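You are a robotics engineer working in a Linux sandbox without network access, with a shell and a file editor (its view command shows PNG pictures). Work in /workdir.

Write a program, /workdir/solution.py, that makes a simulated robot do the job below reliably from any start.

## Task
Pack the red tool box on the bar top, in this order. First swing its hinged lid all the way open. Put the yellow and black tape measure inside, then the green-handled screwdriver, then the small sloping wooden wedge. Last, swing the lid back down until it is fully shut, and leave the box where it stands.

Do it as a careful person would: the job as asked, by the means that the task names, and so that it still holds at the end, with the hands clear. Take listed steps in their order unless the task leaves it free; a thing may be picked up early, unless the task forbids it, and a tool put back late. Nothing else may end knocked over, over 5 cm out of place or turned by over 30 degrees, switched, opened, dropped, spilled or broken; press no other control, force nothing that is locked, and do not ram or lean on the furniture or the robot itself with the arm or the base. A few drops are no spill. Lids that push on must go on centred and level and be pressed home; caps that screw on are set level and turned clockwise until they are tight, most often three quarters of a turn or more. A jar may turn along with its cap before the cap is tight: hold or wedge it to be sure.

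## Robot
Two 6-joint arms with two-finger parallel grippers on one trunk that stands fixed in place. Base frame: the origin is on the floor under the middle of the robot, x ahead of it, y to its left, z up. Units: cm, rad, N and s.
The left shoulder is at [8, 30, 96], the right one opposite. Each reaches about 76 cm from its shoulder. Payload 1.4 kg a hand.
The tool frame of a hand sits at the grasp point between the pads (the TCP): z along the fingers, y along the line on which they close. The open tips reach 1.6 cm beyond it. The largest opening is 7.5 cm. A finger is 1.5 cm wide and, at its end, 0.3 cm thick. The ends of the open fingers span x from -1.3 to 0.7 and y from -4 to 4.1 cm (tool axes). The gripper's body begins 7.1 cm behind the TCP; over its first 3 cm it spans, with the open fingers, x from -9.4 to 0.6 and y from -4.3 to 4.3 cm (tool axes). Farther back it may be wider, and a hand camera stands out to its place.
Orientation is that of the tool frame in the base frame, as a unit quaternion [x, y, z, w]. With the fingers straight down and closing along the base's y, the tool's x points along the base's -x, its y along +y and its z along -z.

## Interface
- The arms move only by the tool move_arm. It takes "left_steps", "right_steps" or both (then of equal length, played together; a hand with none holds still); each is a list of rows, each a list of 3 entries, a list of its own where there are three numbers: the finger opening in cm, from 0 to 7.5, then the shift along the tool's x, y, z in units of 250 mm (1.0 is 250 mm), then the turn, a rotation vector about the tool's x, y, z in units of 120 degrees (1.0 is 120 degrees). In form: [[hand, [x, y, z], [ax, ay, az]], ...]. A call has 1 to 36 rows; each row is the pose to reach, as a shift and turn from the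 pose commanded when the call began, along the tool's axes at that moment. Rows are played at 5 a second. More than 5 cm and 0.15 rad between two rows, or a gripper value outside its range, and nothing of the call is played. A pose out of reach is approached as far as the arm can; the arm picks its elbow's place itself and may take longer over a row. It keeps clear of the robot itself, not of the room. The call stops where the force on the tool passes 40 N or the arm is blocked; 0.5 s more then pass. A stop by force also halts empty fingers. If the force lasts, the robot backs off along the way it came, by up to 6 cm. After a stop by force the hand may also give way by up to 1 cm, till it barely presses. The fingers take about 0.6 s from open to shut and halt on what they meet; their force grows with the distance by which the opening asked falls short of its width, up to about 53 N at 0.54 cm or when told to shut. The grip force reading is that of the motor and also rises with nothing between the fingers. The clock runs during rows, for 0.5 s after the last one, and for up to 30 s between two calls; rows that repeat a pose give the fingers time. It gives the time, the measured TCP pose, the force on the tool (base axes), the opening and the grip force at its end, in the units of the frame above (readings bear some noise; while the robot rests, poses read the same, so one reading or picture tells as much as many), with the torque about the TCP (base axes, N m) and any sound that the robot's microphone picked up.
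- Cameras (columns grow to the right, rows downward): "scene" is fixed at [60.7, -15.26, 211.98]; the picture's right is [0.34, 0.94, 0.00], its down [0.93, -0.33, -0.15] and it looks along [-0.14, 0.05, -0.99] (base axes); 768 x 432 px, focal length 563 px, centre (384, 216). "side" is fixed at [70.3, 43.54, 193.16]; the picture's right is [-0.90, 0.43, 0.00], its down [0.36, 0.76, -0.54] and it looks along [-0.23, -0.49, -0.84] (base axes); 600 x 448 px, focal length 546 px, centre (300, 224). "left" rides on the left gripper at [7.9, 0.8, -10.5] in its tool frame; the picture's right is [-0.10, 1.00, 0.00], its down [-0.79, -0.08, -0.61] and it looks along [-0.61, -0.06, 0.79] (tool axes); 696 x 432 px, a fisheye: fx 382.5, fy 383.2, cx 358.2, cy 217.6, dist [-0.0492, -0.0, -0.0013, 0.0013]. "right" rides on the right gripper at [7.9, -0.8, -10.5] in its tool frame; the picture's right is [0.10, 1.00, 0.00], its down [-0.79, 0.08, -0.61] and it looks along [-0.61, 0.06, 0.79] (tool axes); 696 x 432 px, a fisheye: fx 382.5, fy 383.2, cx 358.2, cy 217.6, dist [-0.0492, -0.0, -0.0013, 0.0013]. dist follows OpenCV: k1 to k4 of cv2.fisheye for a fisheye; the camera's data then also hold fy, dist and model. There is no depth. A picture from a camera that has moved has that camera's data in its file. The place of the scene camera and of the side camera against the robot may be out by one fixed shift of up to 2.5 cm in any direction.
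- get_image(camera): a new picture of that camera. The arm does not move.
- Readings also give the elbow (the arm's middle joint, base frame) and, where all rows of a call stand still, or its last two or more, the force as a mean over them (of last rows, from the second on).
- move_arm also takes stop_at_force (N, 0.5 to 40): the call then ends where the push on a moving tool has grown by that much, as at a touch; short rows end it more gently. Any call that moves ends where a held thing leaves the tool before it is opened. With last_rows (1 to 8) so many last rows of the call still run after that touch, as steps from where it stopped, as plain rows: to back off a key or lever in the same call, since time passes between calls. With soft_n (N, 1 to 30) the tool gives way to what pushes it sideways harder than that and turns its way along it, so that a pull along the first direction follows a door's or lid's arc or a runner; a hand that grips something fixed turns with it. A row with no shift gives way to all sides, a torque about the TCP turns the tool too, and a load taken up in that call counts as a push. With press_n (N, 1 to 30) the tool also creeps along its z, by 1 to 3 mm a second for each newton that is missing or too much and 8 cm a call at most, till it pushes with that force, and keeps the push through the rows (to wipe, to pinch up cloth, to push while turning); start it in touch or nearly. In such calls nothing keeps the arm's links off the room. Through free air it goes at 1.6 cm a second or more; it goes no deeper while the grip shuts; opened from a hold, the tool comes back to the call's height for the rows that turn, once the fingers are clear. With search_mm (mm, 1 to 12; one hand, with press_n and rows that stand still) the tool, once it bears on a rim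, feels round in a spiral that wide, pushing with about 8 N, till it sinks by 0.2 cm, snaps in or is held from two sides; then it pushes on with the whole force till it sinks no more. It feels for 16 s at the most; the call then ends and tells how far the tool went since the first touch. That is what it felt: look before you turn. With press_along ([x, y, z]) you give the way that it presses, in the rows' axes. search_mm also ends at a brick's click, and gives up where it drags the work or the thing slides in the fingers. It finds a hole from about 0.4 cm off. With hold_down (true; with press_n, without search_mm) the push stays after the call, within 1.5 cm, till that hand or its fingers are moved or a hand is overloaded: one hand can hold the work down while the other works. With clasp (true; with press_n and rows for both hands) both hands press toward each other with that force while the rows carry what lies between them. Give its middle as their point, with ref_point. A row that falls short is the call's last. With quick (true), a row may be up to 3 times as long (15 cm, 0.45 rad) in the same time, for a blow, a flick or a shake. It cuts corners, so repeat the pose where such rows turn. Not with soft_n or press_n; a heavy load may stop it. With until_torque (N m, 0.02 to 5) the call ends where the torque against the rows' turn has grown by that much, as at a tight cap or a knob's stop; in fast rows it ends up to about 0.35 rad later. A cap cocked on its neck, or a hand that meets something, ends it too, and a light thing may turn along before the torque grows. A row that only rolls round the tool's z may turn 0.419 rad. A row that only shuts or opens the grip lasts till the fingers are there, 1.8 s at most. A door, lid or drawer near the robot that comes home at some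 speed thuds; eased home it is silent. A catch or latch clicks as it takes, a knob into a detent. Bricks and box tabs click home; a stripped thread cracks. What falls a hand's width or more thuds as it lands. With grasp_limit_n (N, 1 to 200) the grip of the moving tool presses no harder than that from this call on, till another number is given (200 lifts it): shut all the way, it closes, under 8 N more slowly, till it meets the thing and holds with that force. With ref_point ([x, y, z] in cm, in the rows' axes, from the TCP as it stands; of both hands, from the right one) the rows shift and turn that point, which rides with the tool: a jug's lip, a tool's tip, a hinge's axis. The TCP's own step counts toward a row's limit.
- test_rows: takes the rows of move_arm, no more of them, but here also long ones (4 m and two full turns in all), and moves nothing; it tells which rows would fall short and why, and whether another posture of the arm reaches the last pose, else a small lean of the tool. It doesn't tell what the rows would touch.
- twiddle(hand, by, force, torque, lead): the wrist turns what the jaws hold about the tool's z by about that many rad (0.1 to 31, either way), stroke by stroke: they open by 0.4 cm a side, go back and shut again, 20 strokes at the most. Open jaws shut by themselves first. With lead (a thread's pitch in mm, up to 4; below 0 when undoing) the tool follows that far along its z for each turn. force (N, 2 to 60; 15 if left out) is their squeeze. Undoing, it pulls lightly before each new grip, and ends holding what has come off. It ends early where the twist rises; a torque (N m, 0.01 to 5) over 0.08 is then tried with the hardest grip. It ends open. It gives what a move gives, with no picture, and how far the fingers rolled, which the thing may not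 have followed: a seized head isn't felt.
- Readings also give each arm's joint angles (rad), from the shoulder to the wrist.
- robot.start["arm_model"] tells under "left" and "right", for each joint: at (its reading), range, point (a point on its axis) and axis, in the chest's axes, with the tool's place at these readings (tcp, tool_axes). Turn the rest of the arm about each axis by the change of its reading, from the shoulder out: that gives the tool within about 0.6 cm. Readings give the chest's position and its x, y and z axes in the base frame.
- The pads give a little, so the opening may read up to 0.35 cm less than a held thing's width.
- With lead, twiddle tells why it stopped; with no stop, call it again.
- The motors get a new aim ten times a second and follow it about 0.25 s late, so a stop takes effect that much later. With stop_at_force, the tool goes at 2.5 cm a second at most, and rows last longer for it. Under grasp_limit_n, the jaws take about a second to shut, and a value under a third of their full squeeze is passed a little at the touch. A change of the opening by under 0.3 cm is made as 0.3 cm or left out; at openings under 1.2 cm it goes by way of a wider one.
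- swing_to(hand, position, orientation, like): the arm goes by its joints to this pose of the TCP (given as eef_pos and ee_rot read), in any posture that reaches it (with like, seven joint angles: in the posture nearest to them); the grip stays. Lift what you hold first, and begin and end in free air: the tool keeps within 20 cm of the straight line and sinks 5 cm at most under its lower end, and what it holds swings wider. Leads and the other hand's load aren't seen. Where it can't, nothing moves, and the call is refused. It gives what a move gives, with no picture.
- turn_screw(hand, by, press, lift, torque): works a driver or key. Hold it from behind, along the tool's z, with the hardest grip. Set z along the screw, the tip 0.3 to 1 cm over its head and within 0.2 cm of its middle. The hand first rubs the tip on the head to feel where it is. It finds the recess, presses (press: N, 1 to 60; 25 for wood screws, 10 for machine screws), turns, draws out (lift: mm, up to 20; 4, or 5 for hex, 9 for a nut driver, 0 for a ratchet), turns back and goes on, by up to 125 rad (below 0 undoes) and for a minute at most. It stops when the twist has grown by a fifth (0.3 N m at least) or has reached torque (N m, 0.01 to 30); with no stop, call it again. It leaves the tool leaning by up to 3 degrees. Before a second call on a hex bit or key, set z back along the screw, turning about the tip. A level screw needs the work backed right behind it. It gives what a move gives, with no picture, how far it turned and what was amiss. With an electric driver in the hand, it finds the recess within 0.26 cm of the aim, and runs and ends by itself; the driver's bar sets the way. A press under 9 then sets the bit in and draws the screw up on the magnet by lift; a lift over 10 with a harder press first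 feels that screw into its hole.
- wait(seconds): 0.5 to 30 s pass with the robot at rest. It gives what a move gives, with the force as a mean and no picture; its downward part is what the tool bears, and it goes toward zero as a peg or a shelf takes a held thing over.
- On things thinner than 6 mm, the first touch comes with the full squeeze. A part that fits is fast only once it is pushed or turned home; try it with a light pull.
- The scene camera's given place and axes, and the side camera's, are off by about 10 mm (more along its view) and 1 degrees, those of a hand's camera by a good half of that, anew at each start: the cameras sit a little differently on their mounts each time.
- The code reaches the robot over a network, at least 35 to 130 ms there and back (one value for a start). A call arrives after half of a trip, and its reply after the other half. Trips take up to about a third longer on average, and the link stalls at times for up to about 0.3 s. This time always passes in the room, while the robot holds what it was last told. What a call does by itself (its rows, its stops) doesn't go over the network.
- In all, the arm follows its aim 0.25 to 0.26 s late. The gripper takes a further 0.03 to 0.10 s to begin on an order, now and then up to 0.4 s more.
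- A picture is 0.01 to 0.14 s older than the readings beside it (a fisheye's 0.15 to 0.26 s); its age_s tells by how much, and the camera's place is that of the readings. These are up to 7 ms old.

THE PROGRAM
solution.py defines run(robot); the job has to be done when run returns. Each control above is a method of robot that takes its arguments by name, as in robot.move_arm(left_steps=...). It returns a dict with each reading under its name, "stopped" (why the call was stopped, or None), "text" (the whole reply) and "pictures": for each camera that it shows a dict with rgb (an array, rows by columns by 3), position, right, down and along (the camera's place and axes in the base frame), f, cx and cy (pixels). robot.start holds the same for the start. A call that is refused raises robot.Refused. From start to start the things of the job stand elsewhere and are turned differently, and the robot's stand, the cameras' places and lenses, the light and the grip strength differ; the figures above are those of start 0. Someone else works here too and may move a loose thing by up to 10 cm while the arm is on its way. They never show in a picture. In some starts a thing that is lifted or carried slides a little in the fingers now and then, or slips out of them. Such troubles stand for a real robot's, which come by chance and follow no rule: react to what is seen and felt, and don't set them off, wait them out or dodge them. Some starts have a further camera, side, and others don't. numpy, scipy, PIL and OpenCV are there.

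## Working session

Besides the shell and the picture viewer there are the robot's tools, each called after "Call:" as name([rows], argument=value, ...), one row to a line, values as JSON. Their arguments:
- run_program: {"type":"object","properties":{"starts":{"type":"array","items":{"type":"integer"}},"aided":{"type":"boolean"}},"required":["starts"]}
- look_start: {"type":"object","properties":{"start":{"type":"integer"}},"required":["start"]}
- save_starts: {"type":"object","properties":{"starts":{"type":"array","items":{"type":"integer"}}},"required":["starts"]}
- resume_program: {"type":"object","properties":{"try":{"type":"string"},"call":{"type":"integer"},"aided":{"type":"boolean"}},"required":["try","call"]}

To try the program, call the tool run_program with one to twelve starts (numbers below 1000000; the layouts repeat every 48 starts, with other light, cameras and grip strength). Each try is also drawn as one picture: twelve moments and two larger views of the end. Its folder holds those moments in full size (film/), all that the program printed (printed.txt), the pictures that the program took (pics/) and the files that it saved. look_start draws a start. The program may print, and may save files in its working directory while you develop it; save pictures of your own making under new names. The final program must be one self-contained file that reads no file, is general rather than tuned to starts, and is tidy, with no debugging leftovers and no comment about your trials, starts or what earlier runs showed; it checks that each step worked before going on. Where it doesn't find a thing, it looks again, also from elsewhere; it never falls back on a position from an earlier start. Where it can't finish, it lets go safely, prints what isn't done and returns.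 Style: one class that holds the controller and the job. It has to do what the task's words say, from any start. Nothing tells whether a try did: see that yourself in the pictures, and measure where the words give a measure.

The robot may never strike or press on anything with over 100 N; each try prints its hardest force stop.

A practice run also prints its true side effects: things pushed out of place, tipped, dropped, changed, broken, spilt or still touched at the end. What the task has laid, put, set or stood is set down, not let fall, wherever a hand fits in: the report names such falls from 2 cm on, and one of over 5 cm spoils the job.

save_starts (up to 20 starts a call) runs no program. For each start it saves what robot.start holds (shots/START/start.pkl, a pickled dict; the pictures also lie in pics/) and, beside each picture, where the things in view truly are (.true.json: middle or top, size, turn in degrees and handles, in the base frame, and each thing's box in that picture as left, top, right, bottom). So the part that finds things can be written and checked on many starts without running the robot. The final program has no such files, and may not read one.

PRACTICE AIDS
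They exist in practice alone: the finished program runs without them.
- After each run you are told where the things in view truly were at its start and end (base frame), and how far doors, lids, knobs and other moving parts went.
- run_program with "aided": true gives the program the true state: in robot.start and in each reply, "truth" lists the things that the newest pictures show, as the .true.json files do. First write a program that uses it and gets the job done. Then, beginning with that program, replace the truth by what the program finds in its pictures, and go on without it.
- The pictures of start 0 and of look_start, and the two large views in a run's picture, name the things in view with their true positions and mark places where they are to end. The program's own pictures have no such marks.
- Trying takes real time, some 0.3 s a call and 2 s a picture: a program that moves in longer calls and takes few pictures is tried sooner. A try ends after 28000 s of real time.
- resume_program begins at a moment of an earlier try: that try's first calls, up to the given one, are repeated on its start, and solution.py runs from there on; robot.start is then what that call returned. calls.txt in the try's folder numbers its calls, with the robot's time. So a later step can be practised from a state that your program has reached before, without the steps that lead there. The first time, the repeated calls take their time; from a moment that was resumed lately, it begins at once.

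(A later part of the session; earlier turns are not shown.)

Call:
run_program(starts=[3002,6029,4026,5037,123456,234567,345678,456789,567891,678912], aided=true)

```text
start 3002: the program ran to its end; ended at 439 s after 212 calls; force stops 0; side effects: none; picture: runs/025_start3002/film.png
truly, at the start (base frame, cm): tool box lid middle [67.9, -8.1, 106.2], turned to -0.0 degrees (shut 0.0, open 105.0); tape measure middle [51.2, 31.4, 91.7], turned -107.0 degrees; tool box middle [68.0, -8.2, 95.6], turned -150.0 degrees; cross head screwdriver middle [75.7, -38.2, 90.8], turned -33.0 degrees; pine wedge middle [53.4, 8.1, 92.0], turned 30.0 degrees; dishwasher start button middle [45.0, 33.0, 81.9], slid to -0.0 (shut 0.0, open 0.2); tape measure lock middle [50.9, 26.6, 91.7], slid to 0.0 (shut 0.0, open 1.3); rinse program button middle [45.0, 47.5, 81.5], slid to -0.0 (shut 0.0, open 0.2); rapid program button middle [45.0, 49.8, 81.5], slid to -0.0 (shut 0.0, open 0.2); glass program button middle [45.0, 52.2, 81.5], slid to -0.0 (shut 0.0, open 0.2); cooler door lock middle [45.1, -57.0, 85.1], turned to 0.0 degrees (shut 90.0, open 0.0); eco program button middle [45.0, 54.5, 81.5], slid to -0.0 (shut 0.0, open 0.2); normal program button middle [45.0, 56.8, 81.5], slid to -0.0 (shut 0.0, open 0.2); heavy program button middle [45.0, 59.2, 81.5], slid to -0.0 (shut 0.0, open 0.2); cooler top wine rack middle [74.4, -27.2, 71.0], slid to 0.0 (shut 0.0, open 30.0); beer bottle middle [66.1, -17.8, 64.9], turned -90.0 degrees
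truly, at the end (base frame, cm): tool box lid middle [68.5, -8.7, 106.2], turned to -0.0 degrees (shut 0.0, open 105.0); tape measure middle [68.2, -6.2, 92.1], turned -146.0 degrees; tool box middle [68.6, -8.8, 95.6], turned -151.0 degrees; cross head screwdriver middle [76.9, -10.4, 91.2], turned 34.0 degrees; pine wedge middle [64.2, -13.5, 93.9], turned -19.0 degrees; dishwasher start button middle [45.0, 33.0, 81.9], slid to -0.0 (shut 0.0, open 0.2); cancel button middle [45.0, 42.5, 81.5], slid to -0.0 (shut 0.0, open 0.2); rinse program button middle [45.0, 47.5, 81.5], slid to -0.0 (shut 0.0, open 0.2); rapid program button middle [45.0, 49.8, 81.5], slid to -0.0 (shut 0.0, open 0.2); cooler door lock middle [45.1, -57.0, 85.1], turned to 0.0 degrees (shut 90.0, open 0.0); glass program button middle [45.0, 52.2, 81.5], slid to -0.0 (shut 0.0, open 0.2); eco program button middle [45.0, 54.5, 81.5], slid to -0.0 (shut 0.0, open 0.2); normal program button middle [45.0, 56.8, 81.5], slid to -0.0 (shut 0.0, open 0.2); heavy program button middle [45.0, 59.2, 81.5], slid to -0.0 (shut 0.0, open 0.2)
truly, parts that move: tool box lid turns from 0 (shut) to 105 (open) degrees: -0 at the start, -0 to 105 on the way, -0 at the end; dishwasher start button slides from 0 (shut) to 2 (open) mm: -0 at the start, -0 to -0 on the way, -0 at the end; tape measure lock slides from 0 (shut) to 13 (open) mm: 0 at the start, 0 to 0 on the way, 0 at the end; rinse program button slides from 0 (shut) to 2 (open) mm: -0 at the start, -0 to -0 on the way, -0 at the end; rapid program button slides from 0 (shut) to 2 (open) mm: -0 at the start, -0 to -0 on the way, -0 at the end; glass program button slides from 0 (shut) to 2 (open) mm: -0 at the start, -0 to -0 on the way, -0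 at the end; cooler door lock turns from 90 (shut) to 0 (open) degrees: 0 at the start, 0 to 0 on the way, 0 at the end; eco program button slides from 0 (shut) to 2 (open) mm: -0 at the start, -0 to -0 on the way, -0 at the end
Done: the box is packed and shut.
calls 212 clock 439 cpu 56

start 6029: the program ran to its end; ended at 407 s after 193 calls; force stops 0; side effects: none; picture: runs/025_start6029/film.png
truly, at the start (base frame, cm): tool box lid middle [62.9, -2.1, 106.2], turned to -0.0 degrees (shut 0.0, open 105.0); tape measure middle [63.5, 34.7, 91.7], turned 121.0 degrees; tool box middle [63.0, -2.2, 95.6], turned -150.0 degrees; cross head screwdriver middle [45.2, -44.2, 90.8], turned -103.0 degrees; pine wedge middle [48.4, 14.1, 92.0], turned 30.0 degrees; cooler door lock middle [40.1, -22.0, 85.1], turned to 0.0 degrees (shut 90.0, open 0.0); tape measure lock middle [60.1, 38.0, 91.7], slid to 0.0 (shut 0.0, open 1.3); tape hook middle [64.3, 40.2, 91.7], slid to -0.0 (shut 0.0, open 60.0); mixer bottle middle [58.0, -17.0, 70.4], turned -50.0 degrees; drink can middle [62.9, -25.3, 65.4], turned -90.0 degrees; dishwasher start button middle [40.0, 68.0, 81.9], slid to -0.0 (shut 0.0, open 0.2); cooler can door middle [42.2, -21.4, 49.4], turned to 0.0 degrees (shut 0.0, open 100.0)
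truly, at the end (base frame, cm): tool box lid middle [63.3, -2.4, 106.2], turned to -0.0 degrees (shut 0.0, open 105.0); tape measure middle [66.8, -1.8, 92.1], turned -172.0 degrees; tool box middle [63.3, -2.5, 95.6], turned -150.0 degrees; cross head screwdriver middle [56.0, -6.2, 91.2], turned -108.0 degrees; pine wedge middle [60.2, -8.5, 93.3], turned -10.0 degrees; cooler door lock middle [40.1, -22.0, 85.1], turned to 0.0 degrees (shut 90.0, open 0.0)
truly, parts that move: tool box lid turns from 0 (shut) to 105 (open) degrees: -0 at the start, -0 to 105 on the way, -0 at the end; cooler door lock turns from 90 (shut) to 0 (open) degrees: 0 at the start, 0 to 0 on the way, 0 at the end; tape measure lock slides from 0 (shut) to 13 (open) mm: 0 at the start, 0 to 0 on the way, 0 at the end; tape hook slides from 0 (shut) to 600 (open) mm: -0 at the start, -0 to -0 on the way, -0 at the end; dishwasher start button slides from 0 (shut) to 2 (open) mm: -0 at the start, -0 to -0 on the way, -0 at the end; cooler can door turns from 0 (shut) to 100 (open) degrees: 0 at the start, 0 to 0 on the way, 0 at the end; cooler top wine rack slides from 0 (shut) to 300 (open) mm: 0 at the start, 0 to 0 on the way, 0 at the end; cooler fourth wine rack slides from 0 (shut) to 300 (open) mm: 0 at the start, 0 to 0 on the way, 0 at the end
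Done: the box is packed and shut.
calls 193 clock 407 cpu 59

start 4026: the program ran to its end; ended at 669 s after 249 calls; force stops 1, the hardest at 40 N; side effects: none; picture: runs/025_start4026/film.png
truly, at the start (base frame, cm): tool box lid middle [62.9, 19.6, 106.2], turned to -0.0 degrees (shut 0.0, open 105.0); tape measure middle [59.8, 59.6, 91.7], turned -69.0 degrees; tool box middle [63.0, 19.5, 95.6], turned -150.0 degrees; cross head screwdriver middle [47.0, -13.8, 90.8], turned 61.0 degrees; pine wedge middle [48.4, 35.8, 92.0], turned 30.0 degrees; cooler door lock middle [40.1, -27.0, 85.1], turned to 0.0 degrees (shut 90.0, open 0.0); mixer bottle middle [58.0, -22.0, 70.4], turned -50.0 degrees; dishwasher start button middle [40.0, 63.0, 81.9], slid to -0.0 (shut 0.0, open 0.2); tape hook middle [58.1, 54.3, 91.7], slid to -0.0 (shut 0.0, open 60.0); drink can middle [62.9, -30.3, 65.4], turned -90.0 degrees; cooler can door middle [42.2, -26.4, 49.4], turned to 0.0 degrees (shut 0.0, open 100.0); tape measure lock middle [62.6, 55.7, 91.7], slid to 0.0 (shut 0.0, open 1.3); cancel button middle [40.0, 72.5, 81.5], slid to -0.0 (shut 0.0, open 0.2); beer bottle middle [61.1, 12.2, 64.9], turned -90.0 degrees
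truly, at the end (base frame, cm): tool box lid middle [71.9, 4.2, 111.2], turned to 105.0 degrees (shut 0.0, open 105.0); tape measure middle [59.9, 59.5, 91.7], turned -71.0 degrees; tool box middle [63.2, 19.3, 95.7], turned -150.0 degrees; cross head screwdriver middle [47.0, -13.8, 90.8], turned 61.0 degrees; pine wedge middle [48.4, 35.8, 92.0], turned 30.0 degrees; cooler door lock middle [40.1, -27.0, 85.1], turned to 0.0 degrees (shut 90.0, open 0.0); tape hook middle [58.1, 54.2, 91.7], slid to -0.0 (shut 0.0, open 60.0); dishwasher start button middle [40.0, 63.0, 81.9], slid to -0.0 (shut 0.0, open 0.2); tape measure lock middle [62.6, 55.5, 91.7], slid to 0.0 (shut 0.0, open 1.3)
truly, parts that move: tool box lid turns from 0 (shut) to 105 (open) degrees: -0 at the start, -0 to 105 on the way, 105 at the end; cooler door lock turns from 90 (shut) to 0 (open) degrees: 0 at the start, 0 to 0 on the way, 0 at the end; dishwasher start button slides from 0 (shut) to 2 (open) mm: -0 at the start, -0 to -0 on the way, -0 at the end; tape hook slides from 0 (shut) to 600 (open) mm: -0 at the start, -0 to -0 on the way, -0 at the end; cooler can door turns from 0 (shut) to 100 (open) degrees: 0 at the start, 0 to 0 on the way, 0 at the end; tape measure lock slides from 0 (shut) to 13 (open) mm: 0 at the start, 0 to 0 on the way, 0 at the end; cancel button slides from 0 (shut) to 2 (open) mm: -0 at the start, -0 to -0 on the way, -0 at the end; cooler top wine rack slides from 0 (shut) to 300 (open) mm: 0 at the start, 0 to 0 on the way, 0 at the end
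Not done, as the tape measure couldn't be brought into the box: put in the tape measure, put in the screwdriver, put in the wedge, shut the lid
calls 249 clock 669 cpu 153

start 5037: the program ran to its end; ended at 599 s after 281 calls; force stops 0; side effects: none; picture: runs/025_start5037/film.png
truly, at the start (base frame, cm): tool box lid middle [67.9, -3.5, 106.2], turned to -0.0 degrees (shut 0.0, open 105.0); tape measure middle [58.7, 29.5, 91.7], turned 109.0 degrees; tool box middle [68.0, -3.6, 95.6], turned -150.0 degrees; cross head screwdriver middle [60.3, -42.1, 90.8], turned -124.0 degrees; pine wedge middle [53.4, 12.7, 92.0], turned 30.0 degrees; dishwasher start button middle [45.0, 43.0, 81.9], slid to -0.0 (shut 0.0, open 0.2); tape measure lock middle [56.0, 33.5, 91.7], slid to 0.0 (shut 0.0, open 1.3); cooler door lock middle [45.1, -47.0, 85.1], turned to 0.0 degrees (shut 90.0, open 0.0); tape hook middle [60.6, 34.7, 91.7], slid to -0.0 (shut 0.0, open 60.0); cancel button middle [45.0, 52.5, 81.5], slid to -0.0 (shut 0.0, open 0.2); rinse program button middle [45.0, 57.4, 81.5], slid to -0.0 (shut 0.0, open 0.2); rapid program button middle [45.0, 59.8, 81.5], slid to -0.0 (shut 0.0, open 0.2); glass program button middle [45.0, 62.2, 81.5], slid to -0.0 (shut 0.0, open 0.2); eco program button middle [45.0, 64.5, 81.5], slid to -0.0 (shut 0.0, open 0.2); normal program button middle [45.0, 66.9, 81.5], slid to -0.0 (shut 0.0, open 0.2); heavy program button middle [45.0, 69.2, 81.5], slid to -0.0 (shut 0.0, open 0.2)
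truly, at the end (base frame, cm): tool box lid middle [68.4, -4.0, 106.2], turned to -0.0 degrees (shut 0.0, open 105.0); tape measure middle [66.4, -3.1, 92.1], turned -160.0 degrees; tool box middle [68.4, -4.0, 95.7], turned -151.0 degrees; cross head screwdriver middle [63.7, -8.5, 91.2], turned 176.0 degrees; pine wedge middle [60.0, -11.5, 93.4], turned -56.0 degrees; cooler door lock middle [45.1, -47.0, 85.1], turned to 0.0 degrees (shut 90.0, open 0.0); dishwasher start button middle [45.0, 43.0, 81.9], slid to -0.0 (shut 0.0, open 0.2); cancel button middle [45.0, 52.5, 81.5], slid to -0.0 (shut 0.0, open 0.2); rinse program button middle [45.0, 57.4, 81.5], slid to -0.0 (shut 0.0, open 0.2); rapid program button middle [45.0, 59.8, 81.5], slid to -0.0 (shut 0.0, open 0.2); glass program button middle [45.0, 62.2, 81.5], slid to -0.0 (shut 0.0, open 0.2); eco program button middle [45.0, 64.5, 81.5], slid to -0.0 (shut 0.0, open 0.2)
truly, parts that move: tool box lid turns from 0 (shut) to 105 (open) degrees: -0 at the start, -0 to 105 on the way, -0 at the end; dishwasher start button slides from 0 (shut) to 2 (open) mm: -0 at the start, -0 to -0 on the way, -0 at the end; tape measure lock slides from 0 (shut) to 13 (open) mm: 0 at the start, 0 to 0 on the way, 0 at the end; cooler door lock turns from 90 (shut) to 0 (open) degrees: 0 at the start, 0 to 0 on the way, 0 at the end; tape hook slides from 0 (shut) to 600 (open) mm: -0 at the start, -0 to -0 on the way, -0 at the end; cancel button slides from 0 (shut) to 2 (open) mm: -0 at the start, -0 to -0 on the way, -0 at the end; rinse program button slides from 0 (shut) to 2 (open) mm: -0 at the start, -0 to -0 on the way, -0 at the end; rapid program button slides from 0 (shut) to 2 (open) mm: -0 at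 the start, -0 to -0 on the way, -0 at the end
Done: the box is packed and shut.
calls 281 clock 599 cpu 116

start 123456: the program ran to its end; ended at 388 s after 180 calls; force stops 0; side effects: none; picture: runs/025_start123456/film.png
truly, at the start (base frame, cm): tool box lid middle [52.9, -6.2, 106.2], turned to -0.0 degrees (shut 0.0, open 105.0); tape measure middle [37.5, 29.4, 91.7], turned 143.0 degrees; tool box middle [53.0, -6.3, 95.6], turned -150.0 degrees; cross head screwdriver middle [56.5, -47.1, 90.8], turned -34.0 degrees; pine wedge middle [38.4, 10.0, 92.0], turned 30.0 degrees; tape measure lock middle [33.1, 31.2, 91.7], slid to 0.0 (shut 0.0, open 1.3); tape hook middle [36.2, 34.8, 91.7], slid to -0.0 (shut 0.0, open 60.0); cooler door lock middle [30.1, -52.0, 85.1], turned to 0.0 degrees (shut 90.0, open 0.0); dishwasher start button middle [30.0, 38.0, 81.9], slid to -0.0 (shut 0.0, open 0.2); cancel button middle [30.0, 47.5, 81.5], slid to -0.0 (shut 0.0, open 0.2); rinse program button middle [30.0, 52.5, 81.5], slid to -0.0 (shut 0.0, open 0.2); rapid program button middle [30.0, 54.8, 81.5], slid to -0.0 (shut 0.0, open 0.2); glass program button middle [30.0, 57.2, 81.5], slid to -0.0 (shut 0.0, open 0.2); pine lath middle [58.8, 47.5, 89.7], turned -97.0 degrees; eco program button middle [30.0, 59.5, 81.5], slid to -0.0 (shut 0.0, open 0.2); normal program button middle [30.0, 61.8, 81.5], slid to -0.0 (shut 0.0, open 0.2)
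truly, at the end (base frame, cm): tool box lid middle [53.3, -6.7, 106.2], turned to -0.0 degrees (shut 0.0, open 105.0); tape measure middle [50.6, -12.3, 92.1], turned 167.0 degrees; tool box middle [53.3, -6.7, 95.6], turned -150.0 degrees; cross head screwdriver middle [56.4, 0.0, 91.2], turned 35.0 degrees; pine wedge middle [57.4, -6.6, 92.4], turned 6.0 degrees; cooler door lock middle [30.1, -52.0, 85.1], turned to 0.0 degrees (shut 90.0, open 0.0); tape measure lock middle [45.8, -12.4, 92.1], slid to 0.0 (shut 0.0, open 1.3); tape hook middle [47.2, -7.9, 92.1], slid to -0.0 (shut 0.0, open 60.0); pine lath middle [58.8, 47.5, 89.7], turned -97.0 degrees; half driven screw middle [71.2, 27.6, 104.1], slid to 0.96 (shut 0.0, open 1.6)
truly, parts that move: tool box lid turns from 0 (shut) to 105 (open) degrees: -0 at the start, -0 to 105 on the way, -0 at the end; tape measure lock slides from 0 (shut) to 13 (open) mm: 0 at the start, 0 to 0 on the way, 0 at the end; tape hook slides from 0 (shut) to 600 (open) mm: -0 at the start, -0 to -0 on the way, -0 at the end; cooler door lock turns from 90 (shut) to 0 (open) degrees: 0 at the start, 0 to 0 on the way, 0 at the end; dishwasher start button slides from 0 (shut) to 2 (open) mm: -0 at the start, -0 to -0 on the way, -0 at the end; cancel button slides from 0 (shut) to 2 (open) mm: -0 at the start, -0 to -0 on the way, -0 at the end; rinse program button slides from 0 (shut) to 2 (open) mm: -0 at the start, -0 to -0 on the way, -0 at the end; rapid program button slides from 0 (shut) to 2 (open) mm: -0 at the start, -0 to -0 on the way, -0 at the end
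Done: the box is packed and shut.
calls 180 clock 388 cpu 56

start 234567: the program ran to its end; ended at 440 s after 229 calls; force stops 0; side effects: none; picture: runs/025_start234567/film.png
truly, at the start (base frame, cm): tool box lid middle [62.9, 14.3, 106.2], turned to -0.0 degrees (shut 0.0, open 105.0); tape measure middle [57.3, 46.8, 91.7], turned -120.0 degrees; tool box middle [63.0, 14.2, 95.6], turned -150.0 degrees; cross head screwdriver middle [55.4, -13.6, 90.8], turned 18.0 degrees; pine wedge middle [48.4, 30.5, 92.0], turned 30.0 degrees; cooler door lock middle [40.1, -27.0, 85.1], turned to 0.0 degrees (shut 90.0, open 0.0); tape hook middle [52.1, 44.8, 91.7], slid to -0.0 (shut 0.0, open 60.0); tape measure lock middle [56.0, 42.2, 91.7], slid to 0.0 (shut 0.0, open 1.3); mixer bottle middle [58.0, -22.0, 70.4], turned -50.0 degrees; dishwasher start button middle [40.0, 63.0, 81.9], slid to -0.0 (shut 0.0, open 0.2); drink can middle [62.9, -30.3, 65.4], turned -90.0 degrees; cooler can door middle [42.2, -26.4, 49.4], turned to 0.0 degrees (shut 0.0, open 100.0); cancel button middle [40.0, 72.5, 81.5], slid to -0.0 (shut 0.0, open 0.2); beer bottle middle [61.1, 12.2, 64.9], turned -90.0 degrees
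truly, at the end (base frame, cm): tool box lid middle [63.1, 14.1, 106.2], turned to -0.0 degrees (shut 0.0, open 105.0); tape measure middle [70.7, 18.1, 92.1], turned -170.0 degrees; tool box middle [63.2, 14.1, 95.6], turned -150.0 degrees; cross head screwdriver middle [71.2, 11.7, 91.2], turned 24.0 degrees; pine wedge middle [59.6, 13.9, 92.4], turned 12.0 degrees; cooler door lock middle [40.1, -27.0, 85.1], turned to 0.0 degrees (shut 90.0, open 0.0); dishwasher start button middle [40.0, 63.0, 81.9], slid to -0.0 (shut 0.0, open 0.2); tape hook middle [65.8, 20.8, 92.1], slid to -0.0 (shut 0.0, open 60.0)
truly, parts that move: tool box lid turns from 0 (shut) to 105 (open) degrees: -0 at the start, -0 to 105 on the way, -0 at the end; cooler door lock turns from 90 (shut) to 0 (open) degrees: 0 at the start, 0 to 0 on the way, 0 at the end; tape hook slides from 0 (shut) to 600 (open) mm: -0 at the start, -0 to -0 on the way, -0 at the end; tape measure lock slides from 0 (shut) to 13 (open) mm: 0 at the start, 0 to 0 on the way, 0 at the end; dishwasher start button slides from 0 (shut) to 2 (open) mm: -0 at the start, -0 to -0 on the way, -0 at the end; cooler can door turns from 0 (shut) to 100 (open) degrees: 0 at the start, 0 to 0 on the way, 0 at the end; cancel button slides from 0 (shut) to 2 (open) mm: -0 at the start, -0 to -0 on the way, -0 at the end; cooler top wine rack slides from 0 (shut) to 300 (open) mm: 0 at the start, 0 to 0 on the way, 0 at the end
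Done: the box is packed and shut.
calls 229 clock 440 cpu 74

start 345678: the program ran to its end; ended at 465 s after 219 calls; force stops 0; side effects: none; picture: runs/025_start345678/film.png
truly, at the start (base frame, cm): tool box lid middle [57.9, 5.8, 106.2], turned to -0.0 degrees (shut 0.0, open 105.0); tape measure middle [53.3, 33.1, 91.7], turned -57.0 degrees; tool box middle [58.0, 5.7, 95.6], turned -150.0 degrees; cross head screwdriver middle [51.4, -30.5, 90.8], turned -90.0 degrees; pine wedge middle [43.4, 22.0, 92.0], turned 30.0 degrees; cooler door lock middle [35.1, -27.0, 85.1], turned to 0.0 degrees (shut 90.0, open 0.0); tape hook middle [52.7, 27.6, 91.7], slid to -0.0 (shut 0.0, open 60.0); tape measure lock middle [56.8, 29.9, 91.7], slid to 0.0 (shut 0.0, open 1.3); mixer bottle middle [53.0, -22.0, 70.4], turned -50.0 degrees; dishwasher start button middle [35.0, 63.0, 81.9], slid to -0.0 (shut 0.0, open 0.2); drink can middle [57.9, -30.3, 65.4], turned -90.0 degrees; cooler can door middle [37.2, -26.4, 49.4], turned to 0.0 degrees (shut 0.0, open 100.0)
truly, at the end (base frame, cm): tool box lid middle [58.2, 5.5, 106.2], turned to -0.0 degrees (shut 0.0, open 105.0); tape measure middle [66.3, 9.7, 92.1], turned 10.0 degrees; tool box middle [58.3, 5.4, 95.6], turned -150.0 degrees; cross head screwdriver middle [55.6, -1.6, 91.2], turned -145.0 degrees; pine wedge middle [55.3, 5.4, 92.4], turned 17.0 degrees; cooler door lock middle [35.1, -27.0, 85.1], turned to 0.0 degrees (shut 90.0, open 0.0)
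truly, parts that move: tool box lid turns from 0 (shut) to 105 (open) degrees: -0 at the start, -0 to 105 on the way, -0 at the end; cooler door lock turns from 90 (shut) to 0 (open) degrees: 0 at the start, 0 to 0 on the way, 0 at the end; tape hook slides from 0 (shut) to 600 (open) mm: -0 at the start, -0 to -0 on the way, -0 at the end; tape measure lock slides from 0 (shut) to 13 (open) mm: 0 at the start, 0 to 0 on the way, 0 at the end; dishwasher start button slides from 0 (shut) to 2 (open) mm: -0 at the start, -0 to -0 on the way, -0 at the end; cooler can door turns from 0 (shut) to 100 (open) degrees: 0 at the start, 0 to 0 on the way, 0 at the end; cooler top wine rack slides from 0 (shut) to 300 (open) mm: 0 at the start, 0 to 0 on the way, 0 at the end; cancel button slides from 0 (shut) to 2 (open) mm: -0 at the start, -0 to -0 on the way, -0 at the end
Done: the box is packed and shut.
calls 219 clock 465 cpu 52

start 456789: the program ran to its end; ended at 411 s after 196 calls; force stops 0; side effects: tool box was pushed out of place; picture: runs/025_start456789/film.png
truly, at the start (base frame, cm): tool box lid middle [57.9, 7.1, 106.2], turned to -0.0 degrees (shut 0.0, open 105.0); tape measure middle [49.0, 37.9, 91.7], turned -15.0 degrees; tool box middle [58.0, 7.0, 95.6], turned -150.0 degrees; cross head screwdriver middle [42.4, -23.9, 90.8], turned 134.0 degrees; pine wedge middle [43.4, 23.3, 92.0], turned 30.0 degrees; tape hook middle [52.3, 33.4, 91.7], slid to -0.0 (shut 0.0, open 60.0); dishwasher start button middle [35.0, 53.0, 81.9], slid to -0.0 (shut 0.0, open 0.2); tape measure lock middle [53.8, 37.9, 91.7], slid to 0.0 (shut 0.0, open 1.3); cancel button middle [35.0, 62.5, 81.5], slid to -0.0 (shut 0.0,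 open 0.2); cooler can door middle [37.2, -36.4, 49.4], turned to 0.0 degrees (shut 0.0, open 100.0); cooler top wine rack middle [64.4, -7.2, 71.0], slid to 0.0 (shut 0.0, open 30.0)
truly, at the end (base frame, cm): tool box lid middle [55.4, 11.5, 106.2], turned to -0.0 degrees (shut 0.0, open 105.0); tape measure middle [64.3, 15.7, 92.1], turned 6.0 degrees; tool box middle [55.5, 11.4, 95.6], turned -154.0 degrees; cross head screwdriver middle [52.8, 4.6, 91.2], turned -145.0 degrees; pine wedge middle [53.2, 11.9, 92.4], turned 8.0 degrees; cooler door lock middle [35.1, -37.0, 85.1], turned to 0.0 degrees (shut 90.0, open 0.0)
truly, parts that move: tool box lid turns from 0 (shut) to 105 (open) degrees: -0 at the start, -0 to 105 on the way, -0 at the end; tape hook slides from 0 (shut) to 600 (open) mm: -0 at the start, -0 to -0 on the way, -0 at the end; dishwasher start button slides from 0 (shut) to 2 (open) mm: -0 at the start, -0 to -0 on the way, -0 at the end; tape measure lock slides from 0 (shut) to 13 (open) mm: 0 at the start, 0 to 0 on the way, 0 at the end; cancel button slides from 0 (shut) to 2 (open) mm: -0 at the start, -0 to -0 on the way, -0 at the end; cooler can door turns from 0 (shut) to 100 (open) degrees: 0 at the start, 0 to 0 on the way, 0 at the end; cooler top wine rack slides from 0 (shut) to 300 (open) mm: 0 at the start, 0 to 0 on the way, 0 at the end; cooler door lock turns from 90 (shut) to 0 (open) degrees: 0 at the start, 0 to 0 on the way, 0 at the end
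Done: the box is packed and shut.
calls 196 clock 411 cpu 47

start 567891: the program ran to its end; ended at 441 s after 216 calls; force stops 0; side effects: none; picture: runs/025_start567891/film.png
truly, at the start (base frame, cm): tool box lid middle [67.9, -10.8, 106.2], turned to -0.0 degrees (shut 0.0, open 105.0); tape measure middle [55.5, 28.8, 91.7], turned 142.0 degrees; tool box middle [68.0, -10.9, 95.6], turned -150.0 degrees; cross head screwdriver middle [73.2, -41.3, 90.8], turned -3.0 degrees; pine wedge middle [53.4, 5.4, 92.0], turned 30.0 degrees; dishwasher start button middle [45.0, 33.0, 81.9], slid to -0.0 (shut 0.0, open 0.2); tape measure lock middle [51.1, 30.7, 91.7], slid to 0.0 (shut 0.0, open 1.3); cancel button middle [45.0, 42.5, 81.5], slid to -0.0 (shut 0.0, open 0.2); rinse program button middle [45.0, 47.5, 81.5], slid to -0.0 (shut 0.0, open 0.2); rapid program button middle [45.0, 49.8, 81.5], slid to -0.0 (shut 0.0, open 0.2); glass program button middle [45.0, 52.2, 81.5], slid to -0.0 (shut 0.0, open 0.2); eco program button middle [45.0, 54.5, 81.5], slid to -0.0 (shut 0.0, open 0.2); cooler door lock middle [45.1, -57.0, 85.1], turned to 0.0 degrees (shut 90.0, open 0.0); normal program button middle [45.0, 56.8, 81.5], slid to -0.0 (shut 0.0, open 0.2); heavy program button middle [45.0, 59.2, 81.5], slid to -0.0 (shut 0.0, open 0.2); pine lath middle [73.8, 42.5, 89.7], turned -97.0 degrees
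truly, at the end (base frame, cm): tool box lid middle [68.6, -11.5, 106.2], turned to -0.0 degrees (shut 0.0, open 105.0); tape measure middle [55.8, -16.4, 92.1], turned -149.0 degrees; tool box middle [68.6, -11.6, 95.6], turned -151.0 degrees; cross head screwdriver middle [74.5, -8.9, 91.2], turned 46.0 degrees; pine wedge middle [65.8, -12.1, 92.4], turned 60.0 degrees; tape measure lock middle [52.4, -19.9, 92.1], slid to 0.0 (shut 0.0, open 1.3); dishwasher start button middle [45.0, 33.0, 81.9], slid to -0.0 (shut 0.0, open 0.2); cancel button middle [45.0, 42.5, 81.5], slid to -0.0 (shut 0.0, open 0.2); rinse program button middle [45.0, 47.5, 81.5], slid to -0.0 (shut 0.0, open 0.2); rapid program button middle [45.0, 49.8, 81.5], slid to -0.0 (shut 0.0, open 0.2); cooler door lock middle [45.1, -57.0, 85.1], turned to 0.0 degrees (shut 90.0, open 0.0); glass program button middle [45.0, 52.2, 81.5], slid to -0.0 (shut 0.0, open 0.2); eco program button middle [45.0, 54.5, 81.5], slid to -0.0 (shut 0.0, open 0.2); normal program button middle [45.0, 56.8, 81.5], slid to -0.0 (shut 0.0, open 0.2); heavy program button middle [45.0, 59.2, 81.5], slid to -0.0 (shut 0.0, open 0.2)
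truly, parts that move: tool box lid turns from 0 (shut) to 105 (open) degrees: -0 at the start, -0 to 105 on the way, -0 at the end; dishwasher start button slides from 0 (shut) to 2 (open) mm: -0 at the start, -0 to -0 on the way, -0 at the end; tape measure lock slides from 0 (shut) to 13 (open) mm: 0 at the start, 0 to 0 on the way, 0 at the end; cancel button slides from 0 (shut) to 2 (open) mm: -0 at the start, -0 to -0 on the way, -0 at the end; rinse program button slides from 0 (shut) to 2 (open) mm: -0 at the start, -0 to -0 on the way, -0 at the end; rapid program button slides from 0 (shut) to 2 (open) mm: -0 at the start, -0 to -0 on the way, -0 at the end; glass program button slides from 0 (shut) to 2 (open) mm: -0 at the start, -0 to -0 on the way, -0 at the end; eco program button slides from 0 (shut) to 2 (open) mm: -0 at the start, -0 to -0 on the way, -0 at the end
Done: the box is packed and shut.
calls 216 clock 441 cpu 53

start 678912: the program ran to its end; ended at 551 s after 245 calls; force stops 0; side effects: none; picture: runs/025_start678912/film.png
truly, at the start (base frame, cm): tool box lid middle [52.9, -6.2, 106.2], turned to -0.0 degrees (shut 0.0, open 105.0); tape measure middle [37.5, 29.4, 91.7], turned 143.0 degrees; tool box middle [53.0, -6.3, 95.6], turned -150.0 degrees; cross head screwdriver middle [56.5, -47.1, 90.8], turned -34.0 degrees; pine wedge middle [38.4, 10.0, 92.0], turned 30.0 degrees; tape measure lock middle [33.1, 31.2, 91.7], slid to 0.0 (shut 0.0, open 1.3); tape hook middle [36.2, 34.8, 91.7], slid to -0.0 (shut 0.0, open 60.0); cooler door lock middle [30.1, -52.0, 85.1], turned to 0.0 degrees (shut 90.0, open 0.0); dishwasher start button middle [30.0, 38.0, 81.9], slid to -0.0 (shut 0.0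, open 0.2); cancel button middle [30.0, 47.5, 81.5], slid to -0.0 (shut 0.0, open 0.2); rinse program button middle [30.0, 52.5, 81.5], slid to -0.0 (shut 0.0, open 0.2); rapid program button middle [30.0, 54.8, 81.5], slid to -0.0 (shut 0.0, open 0.2); glass program button middle [30.0, 57.2, 81.5], slid to -0.0 (shut 0.0, open 0.2); pine lath middle [58.8, 47.5, 89.7], turned -97.0 degrees; eco program button middle [30.0, 59.5, 81.5], slid to -0.0 (shut 0.0, open 0.2); normal program button middle [30.0, 61.8, 81.5], slid to -0.0 (shut 0.0, open 0.2)
truly, at the end (base frame, cm): tool box lid middle [53.2, -6.5, 106.2], turned to -0.0 degrees (shut 0.0, open 105.0); tape measure middle [61.4, -3.1, 92.1], turned 176.0 degrees; tool box middle [53.2, -6.6, 95.6], turned -150.0 degrees; cross head screwdriver middle [55.1, 0.6, 91.2], turned 39.0 degrees; pine wedge middle [51.9, -10.1, 92.4], turned 31.0 degrees; cooler door lock middle [30.1, -52.0, 85.1], turned to 0.0 degrees (shut 90.0, open 0.0); pine lath middle [58.8, 47.5, 89.7], turned -97.0 degrees; half driven screw middle [71.2, 27.6, 104.1], slid to 0.96 (shut 0.0, open 1.6)
truly, parts that move: tool box lid turns from 0 (shut) to 105 (open) degrees: -0 at the start, -0 to 105 on the way, -0 at the end; tape measure lock slides from 0 (shut) to 13 (open) mm: 0 at the start, 0 to 0 on the way, 0 at the end; tape hook slides from 0 (shut) to 600 (open) mm: -0 at the start, -0 to -0 on the way, -0 at the end; cooler door lock turns from 90 (shut) to 0 (open) degrees: 0 at the start, 0 to 0 on the way, 0 at the end; dishwasher start button slides from 0 (shut) to 2 (open) mm: -0 at the start, -0 to -0 on the way, -0 at the end; cancel button slides from 0 (shut) to 2 (open) mm: -0 at the start, -0 to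 -0 on the way, -0 at the end; rinse program button slides from 0 (shut) to 2 (open) mm: -0 at the start, -0 to -0 on the way, -0 at the end; rapid program button slides from 0 (shut) to 2 (open) mm: -0 at the start, -0 to -0 on the way, -0 at the end
Done: the box is packed and shut.
calls 245 clock 551 cpu 56
```

```bash
cd /workdir; ./dg.py 025; wc -l src/*.py
```

```text
025_start123456 open: h[16.0/16.0 @53.4,-6.8] B[105.1/105.0 @53.4,-6.8] 
  tape: +21 Ldirect2.7 +22 +23 +24 H25(0.0 -0.5 0.0 1/1) H26(0.1 0.1 0.0 59/60) H27(-0.0 -0.1 -0.1 15/16) -28 -29 -30 -31 in 
  scre: +32 Rdirect1.5 +33 +34 H35(-0.3 0.1 0.5 1/2) H36(0.1 -0.4 0.5 10/11) H37(0.1 -0.6 0.5 6/9) -38 in 
  wedg: +39 Rdirect1.4 +40 +41 H42(0.8 -0.3 0.5 1/0) H43(0.3 -0.1 0.4 25/26) H44(0.3 -0.5 0.5 5/6) -45 in 
  shut: B[106.1/105.0 @53.4,-6.8] h[19.0/17.4 @53.4,-6.8] h[4.0/5.6 @53.3,-6.8] !!['heard: click'] B[0.5/-0.0 @53.3,-6.7]
025_start234567 open: h[16.0/16.3 @63.2,14.0] B[105.1/105.0 @63.2,14.0] 
  tape: -21 -22 -23 +24 Lstage5.4 +25 +26 +27 +28 F:pick +29 Ldirect2.0 +30 +31 H32(0.1 -0.8 -0.3 2/2) H33(0.3 -0.4 -0.0 55/56) H34(0.1 -0.6 -0.2 25/26) -35 -36 -37 -38 +39 
  scre: +40 Rstage3.5 +41 +42 H43(-0.4 -0.2 0.2 0/1) H44(-0.7 0.1 0.2 1/1) H45(-0.6 0.1 0.1 2/2) +46 Ldirect0.8 +47 +48 H49(0.0 0.1 0.1 1/1) H50(-0.2 -0.2 0.3 46/46) H51(-0.3 -0.2 0.1 32/31) -52 in 
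  wedg: +53 Ldirect1.0 +54 +55 H56(-0.4 -0.4 0.1 0/0) H57(-0.2 -0.1 0.2 15/15) H58(-0.4 -0.5 -0.0 1/1) -59 -60 -61 -62 +63 
  shut: B[105.3/105.0 @63.2,14.0] h[19.0/17.6 @63.2,14.0] h[4.0/5.3 @63.2,14.0] !!['heard: click'] B[0.0/-0.0 @63.2,14.1]
025_start3002 open: h[16.0/13.6 @68.6,-8.8] B[103.3/105.0 @68.6,-8.8] 
  tape: +21 Lstage5.1 +22 +23 +24 H25(-0.6 0.3 -0.3 1/1) H26(-0.3 0.6 -0.1 2/1) H27(-0.5 0.7 -0.2 1/0) +28 Rdirect2.2 +29 +30 +31 H32(1.0 -0.5 0.2 4/4) H33(0.7 -0.3 0.0 19/19) H34(0.8 -0.7 -0.0 9/9) -35 -36 -37 -38 in 
  scre: +39 Rdirect6.9 +40 +41 H42(-0.1 -1.0 1.7 12/20) H43(0.2 -1.1 1.4 54/54) H44(0.2 -0.8 1.6 40/32) -45 -46 -47 +48 
  wedg: +49 Rdirect3.0 +50 +51 H52(0.6 -0.6 0.3 2/2) H53(0.4 -0.2 0.3 21/21) H54(0.3 -0.2 0.4 8/9) !!["right hand out of reach, approached as far as the arm can: row 1 (ro -55 -56 -57 +58 
  shut: B[105.0/105.0 @68.6,-8.8] h[19.0/18.7 @68.6,-8.8] h[4.0/3.3 @68.6,-8.8] !!['heard: click'] B[-0.2/-0.0 @68.6,-8.8]
025_start345678 open: h[16.0/-0.0 @58.2,5.5] F:enter_cage B[0.0/-0.0 @58.2,5.5] h[16.0/-0.0 @58.2,5.5] F:enter_cage B[-0.0/-0.0 @58.2,5.5] h[16.0/16.4 @58.3,5.4] B[106.0/105.0 @58.3,5.4] 
  tape: +27 Ldirect0.4 +28 +29 +30 H31(-0.1 0.8 0.6 1/1) H32(0.6 -0.3 0.6 25/27) H33(0.6 -0.5 0.4 10/12) -34 -35 -36 in 
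  scre: +37 Rdirect1.9 +38 +39 H40(-0.4 0.6 0.2 1/1) H41(0.1 -0.2 0.6 39/38) H42(0.1 0.0 0.3 25/24) -43 -44 -45 +46 
  wedg: +47 Ldirect0.6 +48 +49 H50(-0.3 -0.5 0.2 0/0) H51(0.2 -0.2 0.5 17/15) H52(0.1 -0.2 0.4 6/3) -53 -54 -55 +56 
  shut: B[105.7/105.0 @58.3,5.4] h[19.0/18.7 @58.3,5.4] h[4.0/4.5 @58.3,5.4] !!['heard: click'] B[-0.2/-0.0 @58.3,5.4]
025_start4026 open: h[16.0/16.1 @63.2,19.4] B[105.3/105.0 @63.2,19.3] 
  tape: +21 Ldrag[-15.5 -18.87]11.5 +22 +23 Ldrag[-14.6 1.14]19.6 +24 +25 Ldrag[-15.14 -18.42]16.8 +26 +27 Ldrag[-14.35 0.71]13.3 +28 +29 Ldrag[-15.29 -18.27]18.7 +30 -31 +32 Ldrag[-15.47 -18.2 ]15.2 +33 !!stopped in row 9 (left hand): the force on the tool passed its limit a F:slide +34 Ldrag[-15.02 -18.21]18.4 +35 -36 +37 Ldrag[-16.2 -19.1]11.7 +38 -39 +40 Ldrag[-15.73 -18.66]14.7 +41 -42 +43 Ldrag[-15.39 -18.58]15.3 +44 -45 +46 Ldrag[-15.57 -18.69]14.2 +47 +48 Ldrag[-14.23 6.39]7.7 +49 -50 +51 Ldrag[-15.81 -18.51]15.8 +52 +53 Ldrag[-15.56 -18.8 ]19.0 +54 +55 Ldrag[-13.99 4.52]7.0 +56 +57 Ldrag[-15.26 -18.25]19.5 +58 -59 +60 Ldrag[-15.73 -2.74]15.9 +61 +62 Ldrag[-15.26 1.69]16.6 +63
025_start456789 open: h[16.0/16.3 @58.5,6.4] B[105.9/105.0 @58.5,6.3] 
  tape: +21 Ldirect0.4 +22 +23 +24 H25(-0.8 0.6 0.7 1/1) H26(-0.1 0.5 1.1 30/30) H27(-0.3 0.1 0.9 9/13) -28 -29 -30 in 
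  scre: +31 Rdirect1.4 +32 +33 H34(-0.6 0.8 -0.0 1/1) H35(-0.2 0.3 0.6 43/43) H36(-0.7 0.3 0.4 24/24) -37 -38 -39 -40 +41 
  wedg: +42 Ldirect0.6 +43 +44 H45(-0.8 -0.4 0.2 0/0) H46(-0.3 0.1 0.6 25/25) H47(-0.6 -0.1 0.4 5/5) -48 in 
  shut: B[105.6/105.0 @58.5,6.3] h[19.0/16.7 @58.5,6.3] h[4.0/4.6 @58.4,6.5] !!['heard: click'] B[0.8/-0.0 @55.5,11.4]
025_start5037 open: h[16.0/13.4 @68.5,-4.1] B[104.3/105.0 @68.5,-4.1] 
  tape: +21 Ldrag[-5.44 -4.26]9.8 +22 +23 Lstage11.3 +24 +25 +26 H27(-0.7 0.4 -0.1 1/1) H28(-0.3 -0.8 -0.2 0/1) H29(-0.4 -0.9 -0.3 1/0) +30 Rdirect4.7 +31 +32 +33 F:slide F:pick +34 Rdirect5.2 +35 +36 H37(1.1 -0.8 0.3 4/5) H38(0.7 -0.4 0.5 31/32) H39(0.4 -0.6 0.5 10/11) -40 -41 -42 -43 -44 in 
  scre: +45 Rdirect8.5 +46 +47 H48(-0.6 -0.6 0.8 0/1) H49(0.4 -0.3 1.0 55/56) H50(-0.2 0.0 0.8 16/17) -51 -52 -53 -54 +55 
  wedg: +56 Rstage8.6 +57 -58 +59 F:slide F:pick +60 Rstage12.8 +61 +62 F:slide F:pick +63 Rstage12.5 +64 +65 H66(0.3 -0.4 0.4 8/8) F:travel H66(0.3 -0.4 0.4 8/8) F:travel H66(0.3 -0.4 0.4 8/8) F:travel H66(0.3 -0.4 0.4 8/8) H67(-0.6 -0.9 0.6 3/3) H68(-0.5 -0.8 0.6 2/2) -69 +70 Rdirect9.3 +71 +72 H73(0.5 0.9 0.4 0/2) H74(0.1 -0.3 0.7 37/36) H75(0.1 -0.6 0.5 26/25) -76 in 
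  shut: B[104.1/105.0 @68.5,-4.1] h[19.0/18.5 @68.5,-4.1] h[4.0/4.2 @68.4,-4.1] !!['heard: click'] B[-0.0/-0.0 @68.4,-4.0]
025_start567891 open: h[16.0/13.5 @68.7,-11.6] B[103.5/105.0 @68.6,-11.6] 
  tape: +21 Lstage4.5 +22 +23 H24(-0.6 -0.3 0.1 1/1) H25(0.1 -0.8 -0.1 0/0) H26(0.1 -0.8 -0.1 0/1) +27 Rdirect2.4 +28 +29 +30 H31(1.3 -0.4 0.0 7/8) H32(0.8 -0.3 -0.1 10/10) H33(0.8 -0.5 -0.0 18/17) -34 -35 -36 -37 -38 in 
  scre: +39 Rdirect3.4 +40 +41 H42(0.3 -0.2 0.2 9/11) H43(0.6 -0.2 -0.0 41/38) H44(0.2 0.1 0.0 31/28) -45 -46 -47 -48 +49 
  wedg: +50 Rdirect3.7 +51 +52 H53(0.3 -0.3 0.4 1/1) H54(0.3 -0.1 0.3 32/33) H55(0.1 -0.1 0.4 15/16) -56 -57 -58 -59 +60 
  shut: B[105.2/105.0 @68.6,-11.6] h[19.0/18.9 @68.6,-11.6] h[4.0/3.8 @68.6,-11.6] !!['heard: click'] B[-0.4/-0.0 @68.6,-11.6]
025_start6029 open: h[16.0/16.2 @63.4,-2.5] B[106.4/105.0 @63.4,-2.5] 
  tape: +21 Ldrag[-5.57 -3.65]8.3 +22 +23 Ldirect5.0 +24 +25 +26 H27(-0.3 0.0 0.8 1/1) H28(0.7 -0.3 0.7 51/52) H29(0.4 -0.2 0.6 26/26) -30 in 
  scre: +31 Rdirect2.4 +32 +33 H34(0.0 -0.1 0.1 1/1) H35(0.2 -0.1 0.0 33/34) H36(0.2 -0.1 0.0 11/11) -37 -38 -39 -40 +41 
  wedg: +42 Rdirect2.7 +43 +44 H45(0.4 -0.3 0.2 6/7) H46(0.1 0.1 -0.1 28/28) H47(-0.1 -0.2 0.1 5/5) -48 -49 -50 -51 +52 
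  shut: B[106.2/105.0 @63.4,-2.5] h[19.0/18.2 @63.3,-2.5] h[4.0/4.3 @63.3,-2.5] !!['heard: click'] B[0.2/-0.0 @63.3,-2.5]
025_start678912 open: h[16.0/-0.0 @53.0,-6.3] F:enter_cage B[0.0/-0.0 @53.0,-6.3] h[16.0/-0.0 @53.0,-6.3] F:enter_cage B[0.0/-0.0 @53.0,-6.3] h[16.0/-0.0 @53.0,-6.3] F:enter_cage B[0.1/-0.0 @53.0,-6.3] h[16.0/-0.0 @53.0,-6.3] F:enter_cage B[0.1/-0.0 @53.0,-6.3] h[16.0/17.1 @53.3,-6.6] B[105.7/105.0 @53.3,-6.6] 
  tape: +33 Ldirect2.4 +34 +35 H36(0.0 -0.5 0.0 1/1) H37(0.5 0.0 0.1 43/44) H38(0.4 -0.2 -0.1 21/21) -39 in 
  scre: +40 Rdirect1.3 +41 +42 H43(-0.2 -0.1 0.8 2/3) H44(0.1 -0.9 0.4 45/46) H45(0.2 -1.0 0.6 19/21) -46 -47 in 
  wedg: +48 Rdirect0.3 +49 +50 H51(0.8 -0.6 0.8 0/0) H52(0.5 -0.3 0.4 8/9) H53(0.6 -0.7 0.3 0/1) -54 in 
  shut: B[103.8/105.0 @53.3,-6.6] h[19.0/17.1 @53.3,-6.6] h[4.0/4.6 @53.3,-6.6] !!['heard: click'] B[0.0/-0.0 @53.2,-6.6]
   100 src/a2_fit.py
    14 src/a3_colour.py
   249 src/a_head.py
   100 src/b_model.py
   280 src/c_motion.py
   230 src/d_see.py
   100 src/e_survey.py
   149 src/f_lid.py
   222 src/g_plan.py
   152 src/h_job.py
    40 src/x_collect.py
   145 src/z_debug.py
    43 src/zz_resume.py
  1824 total
```

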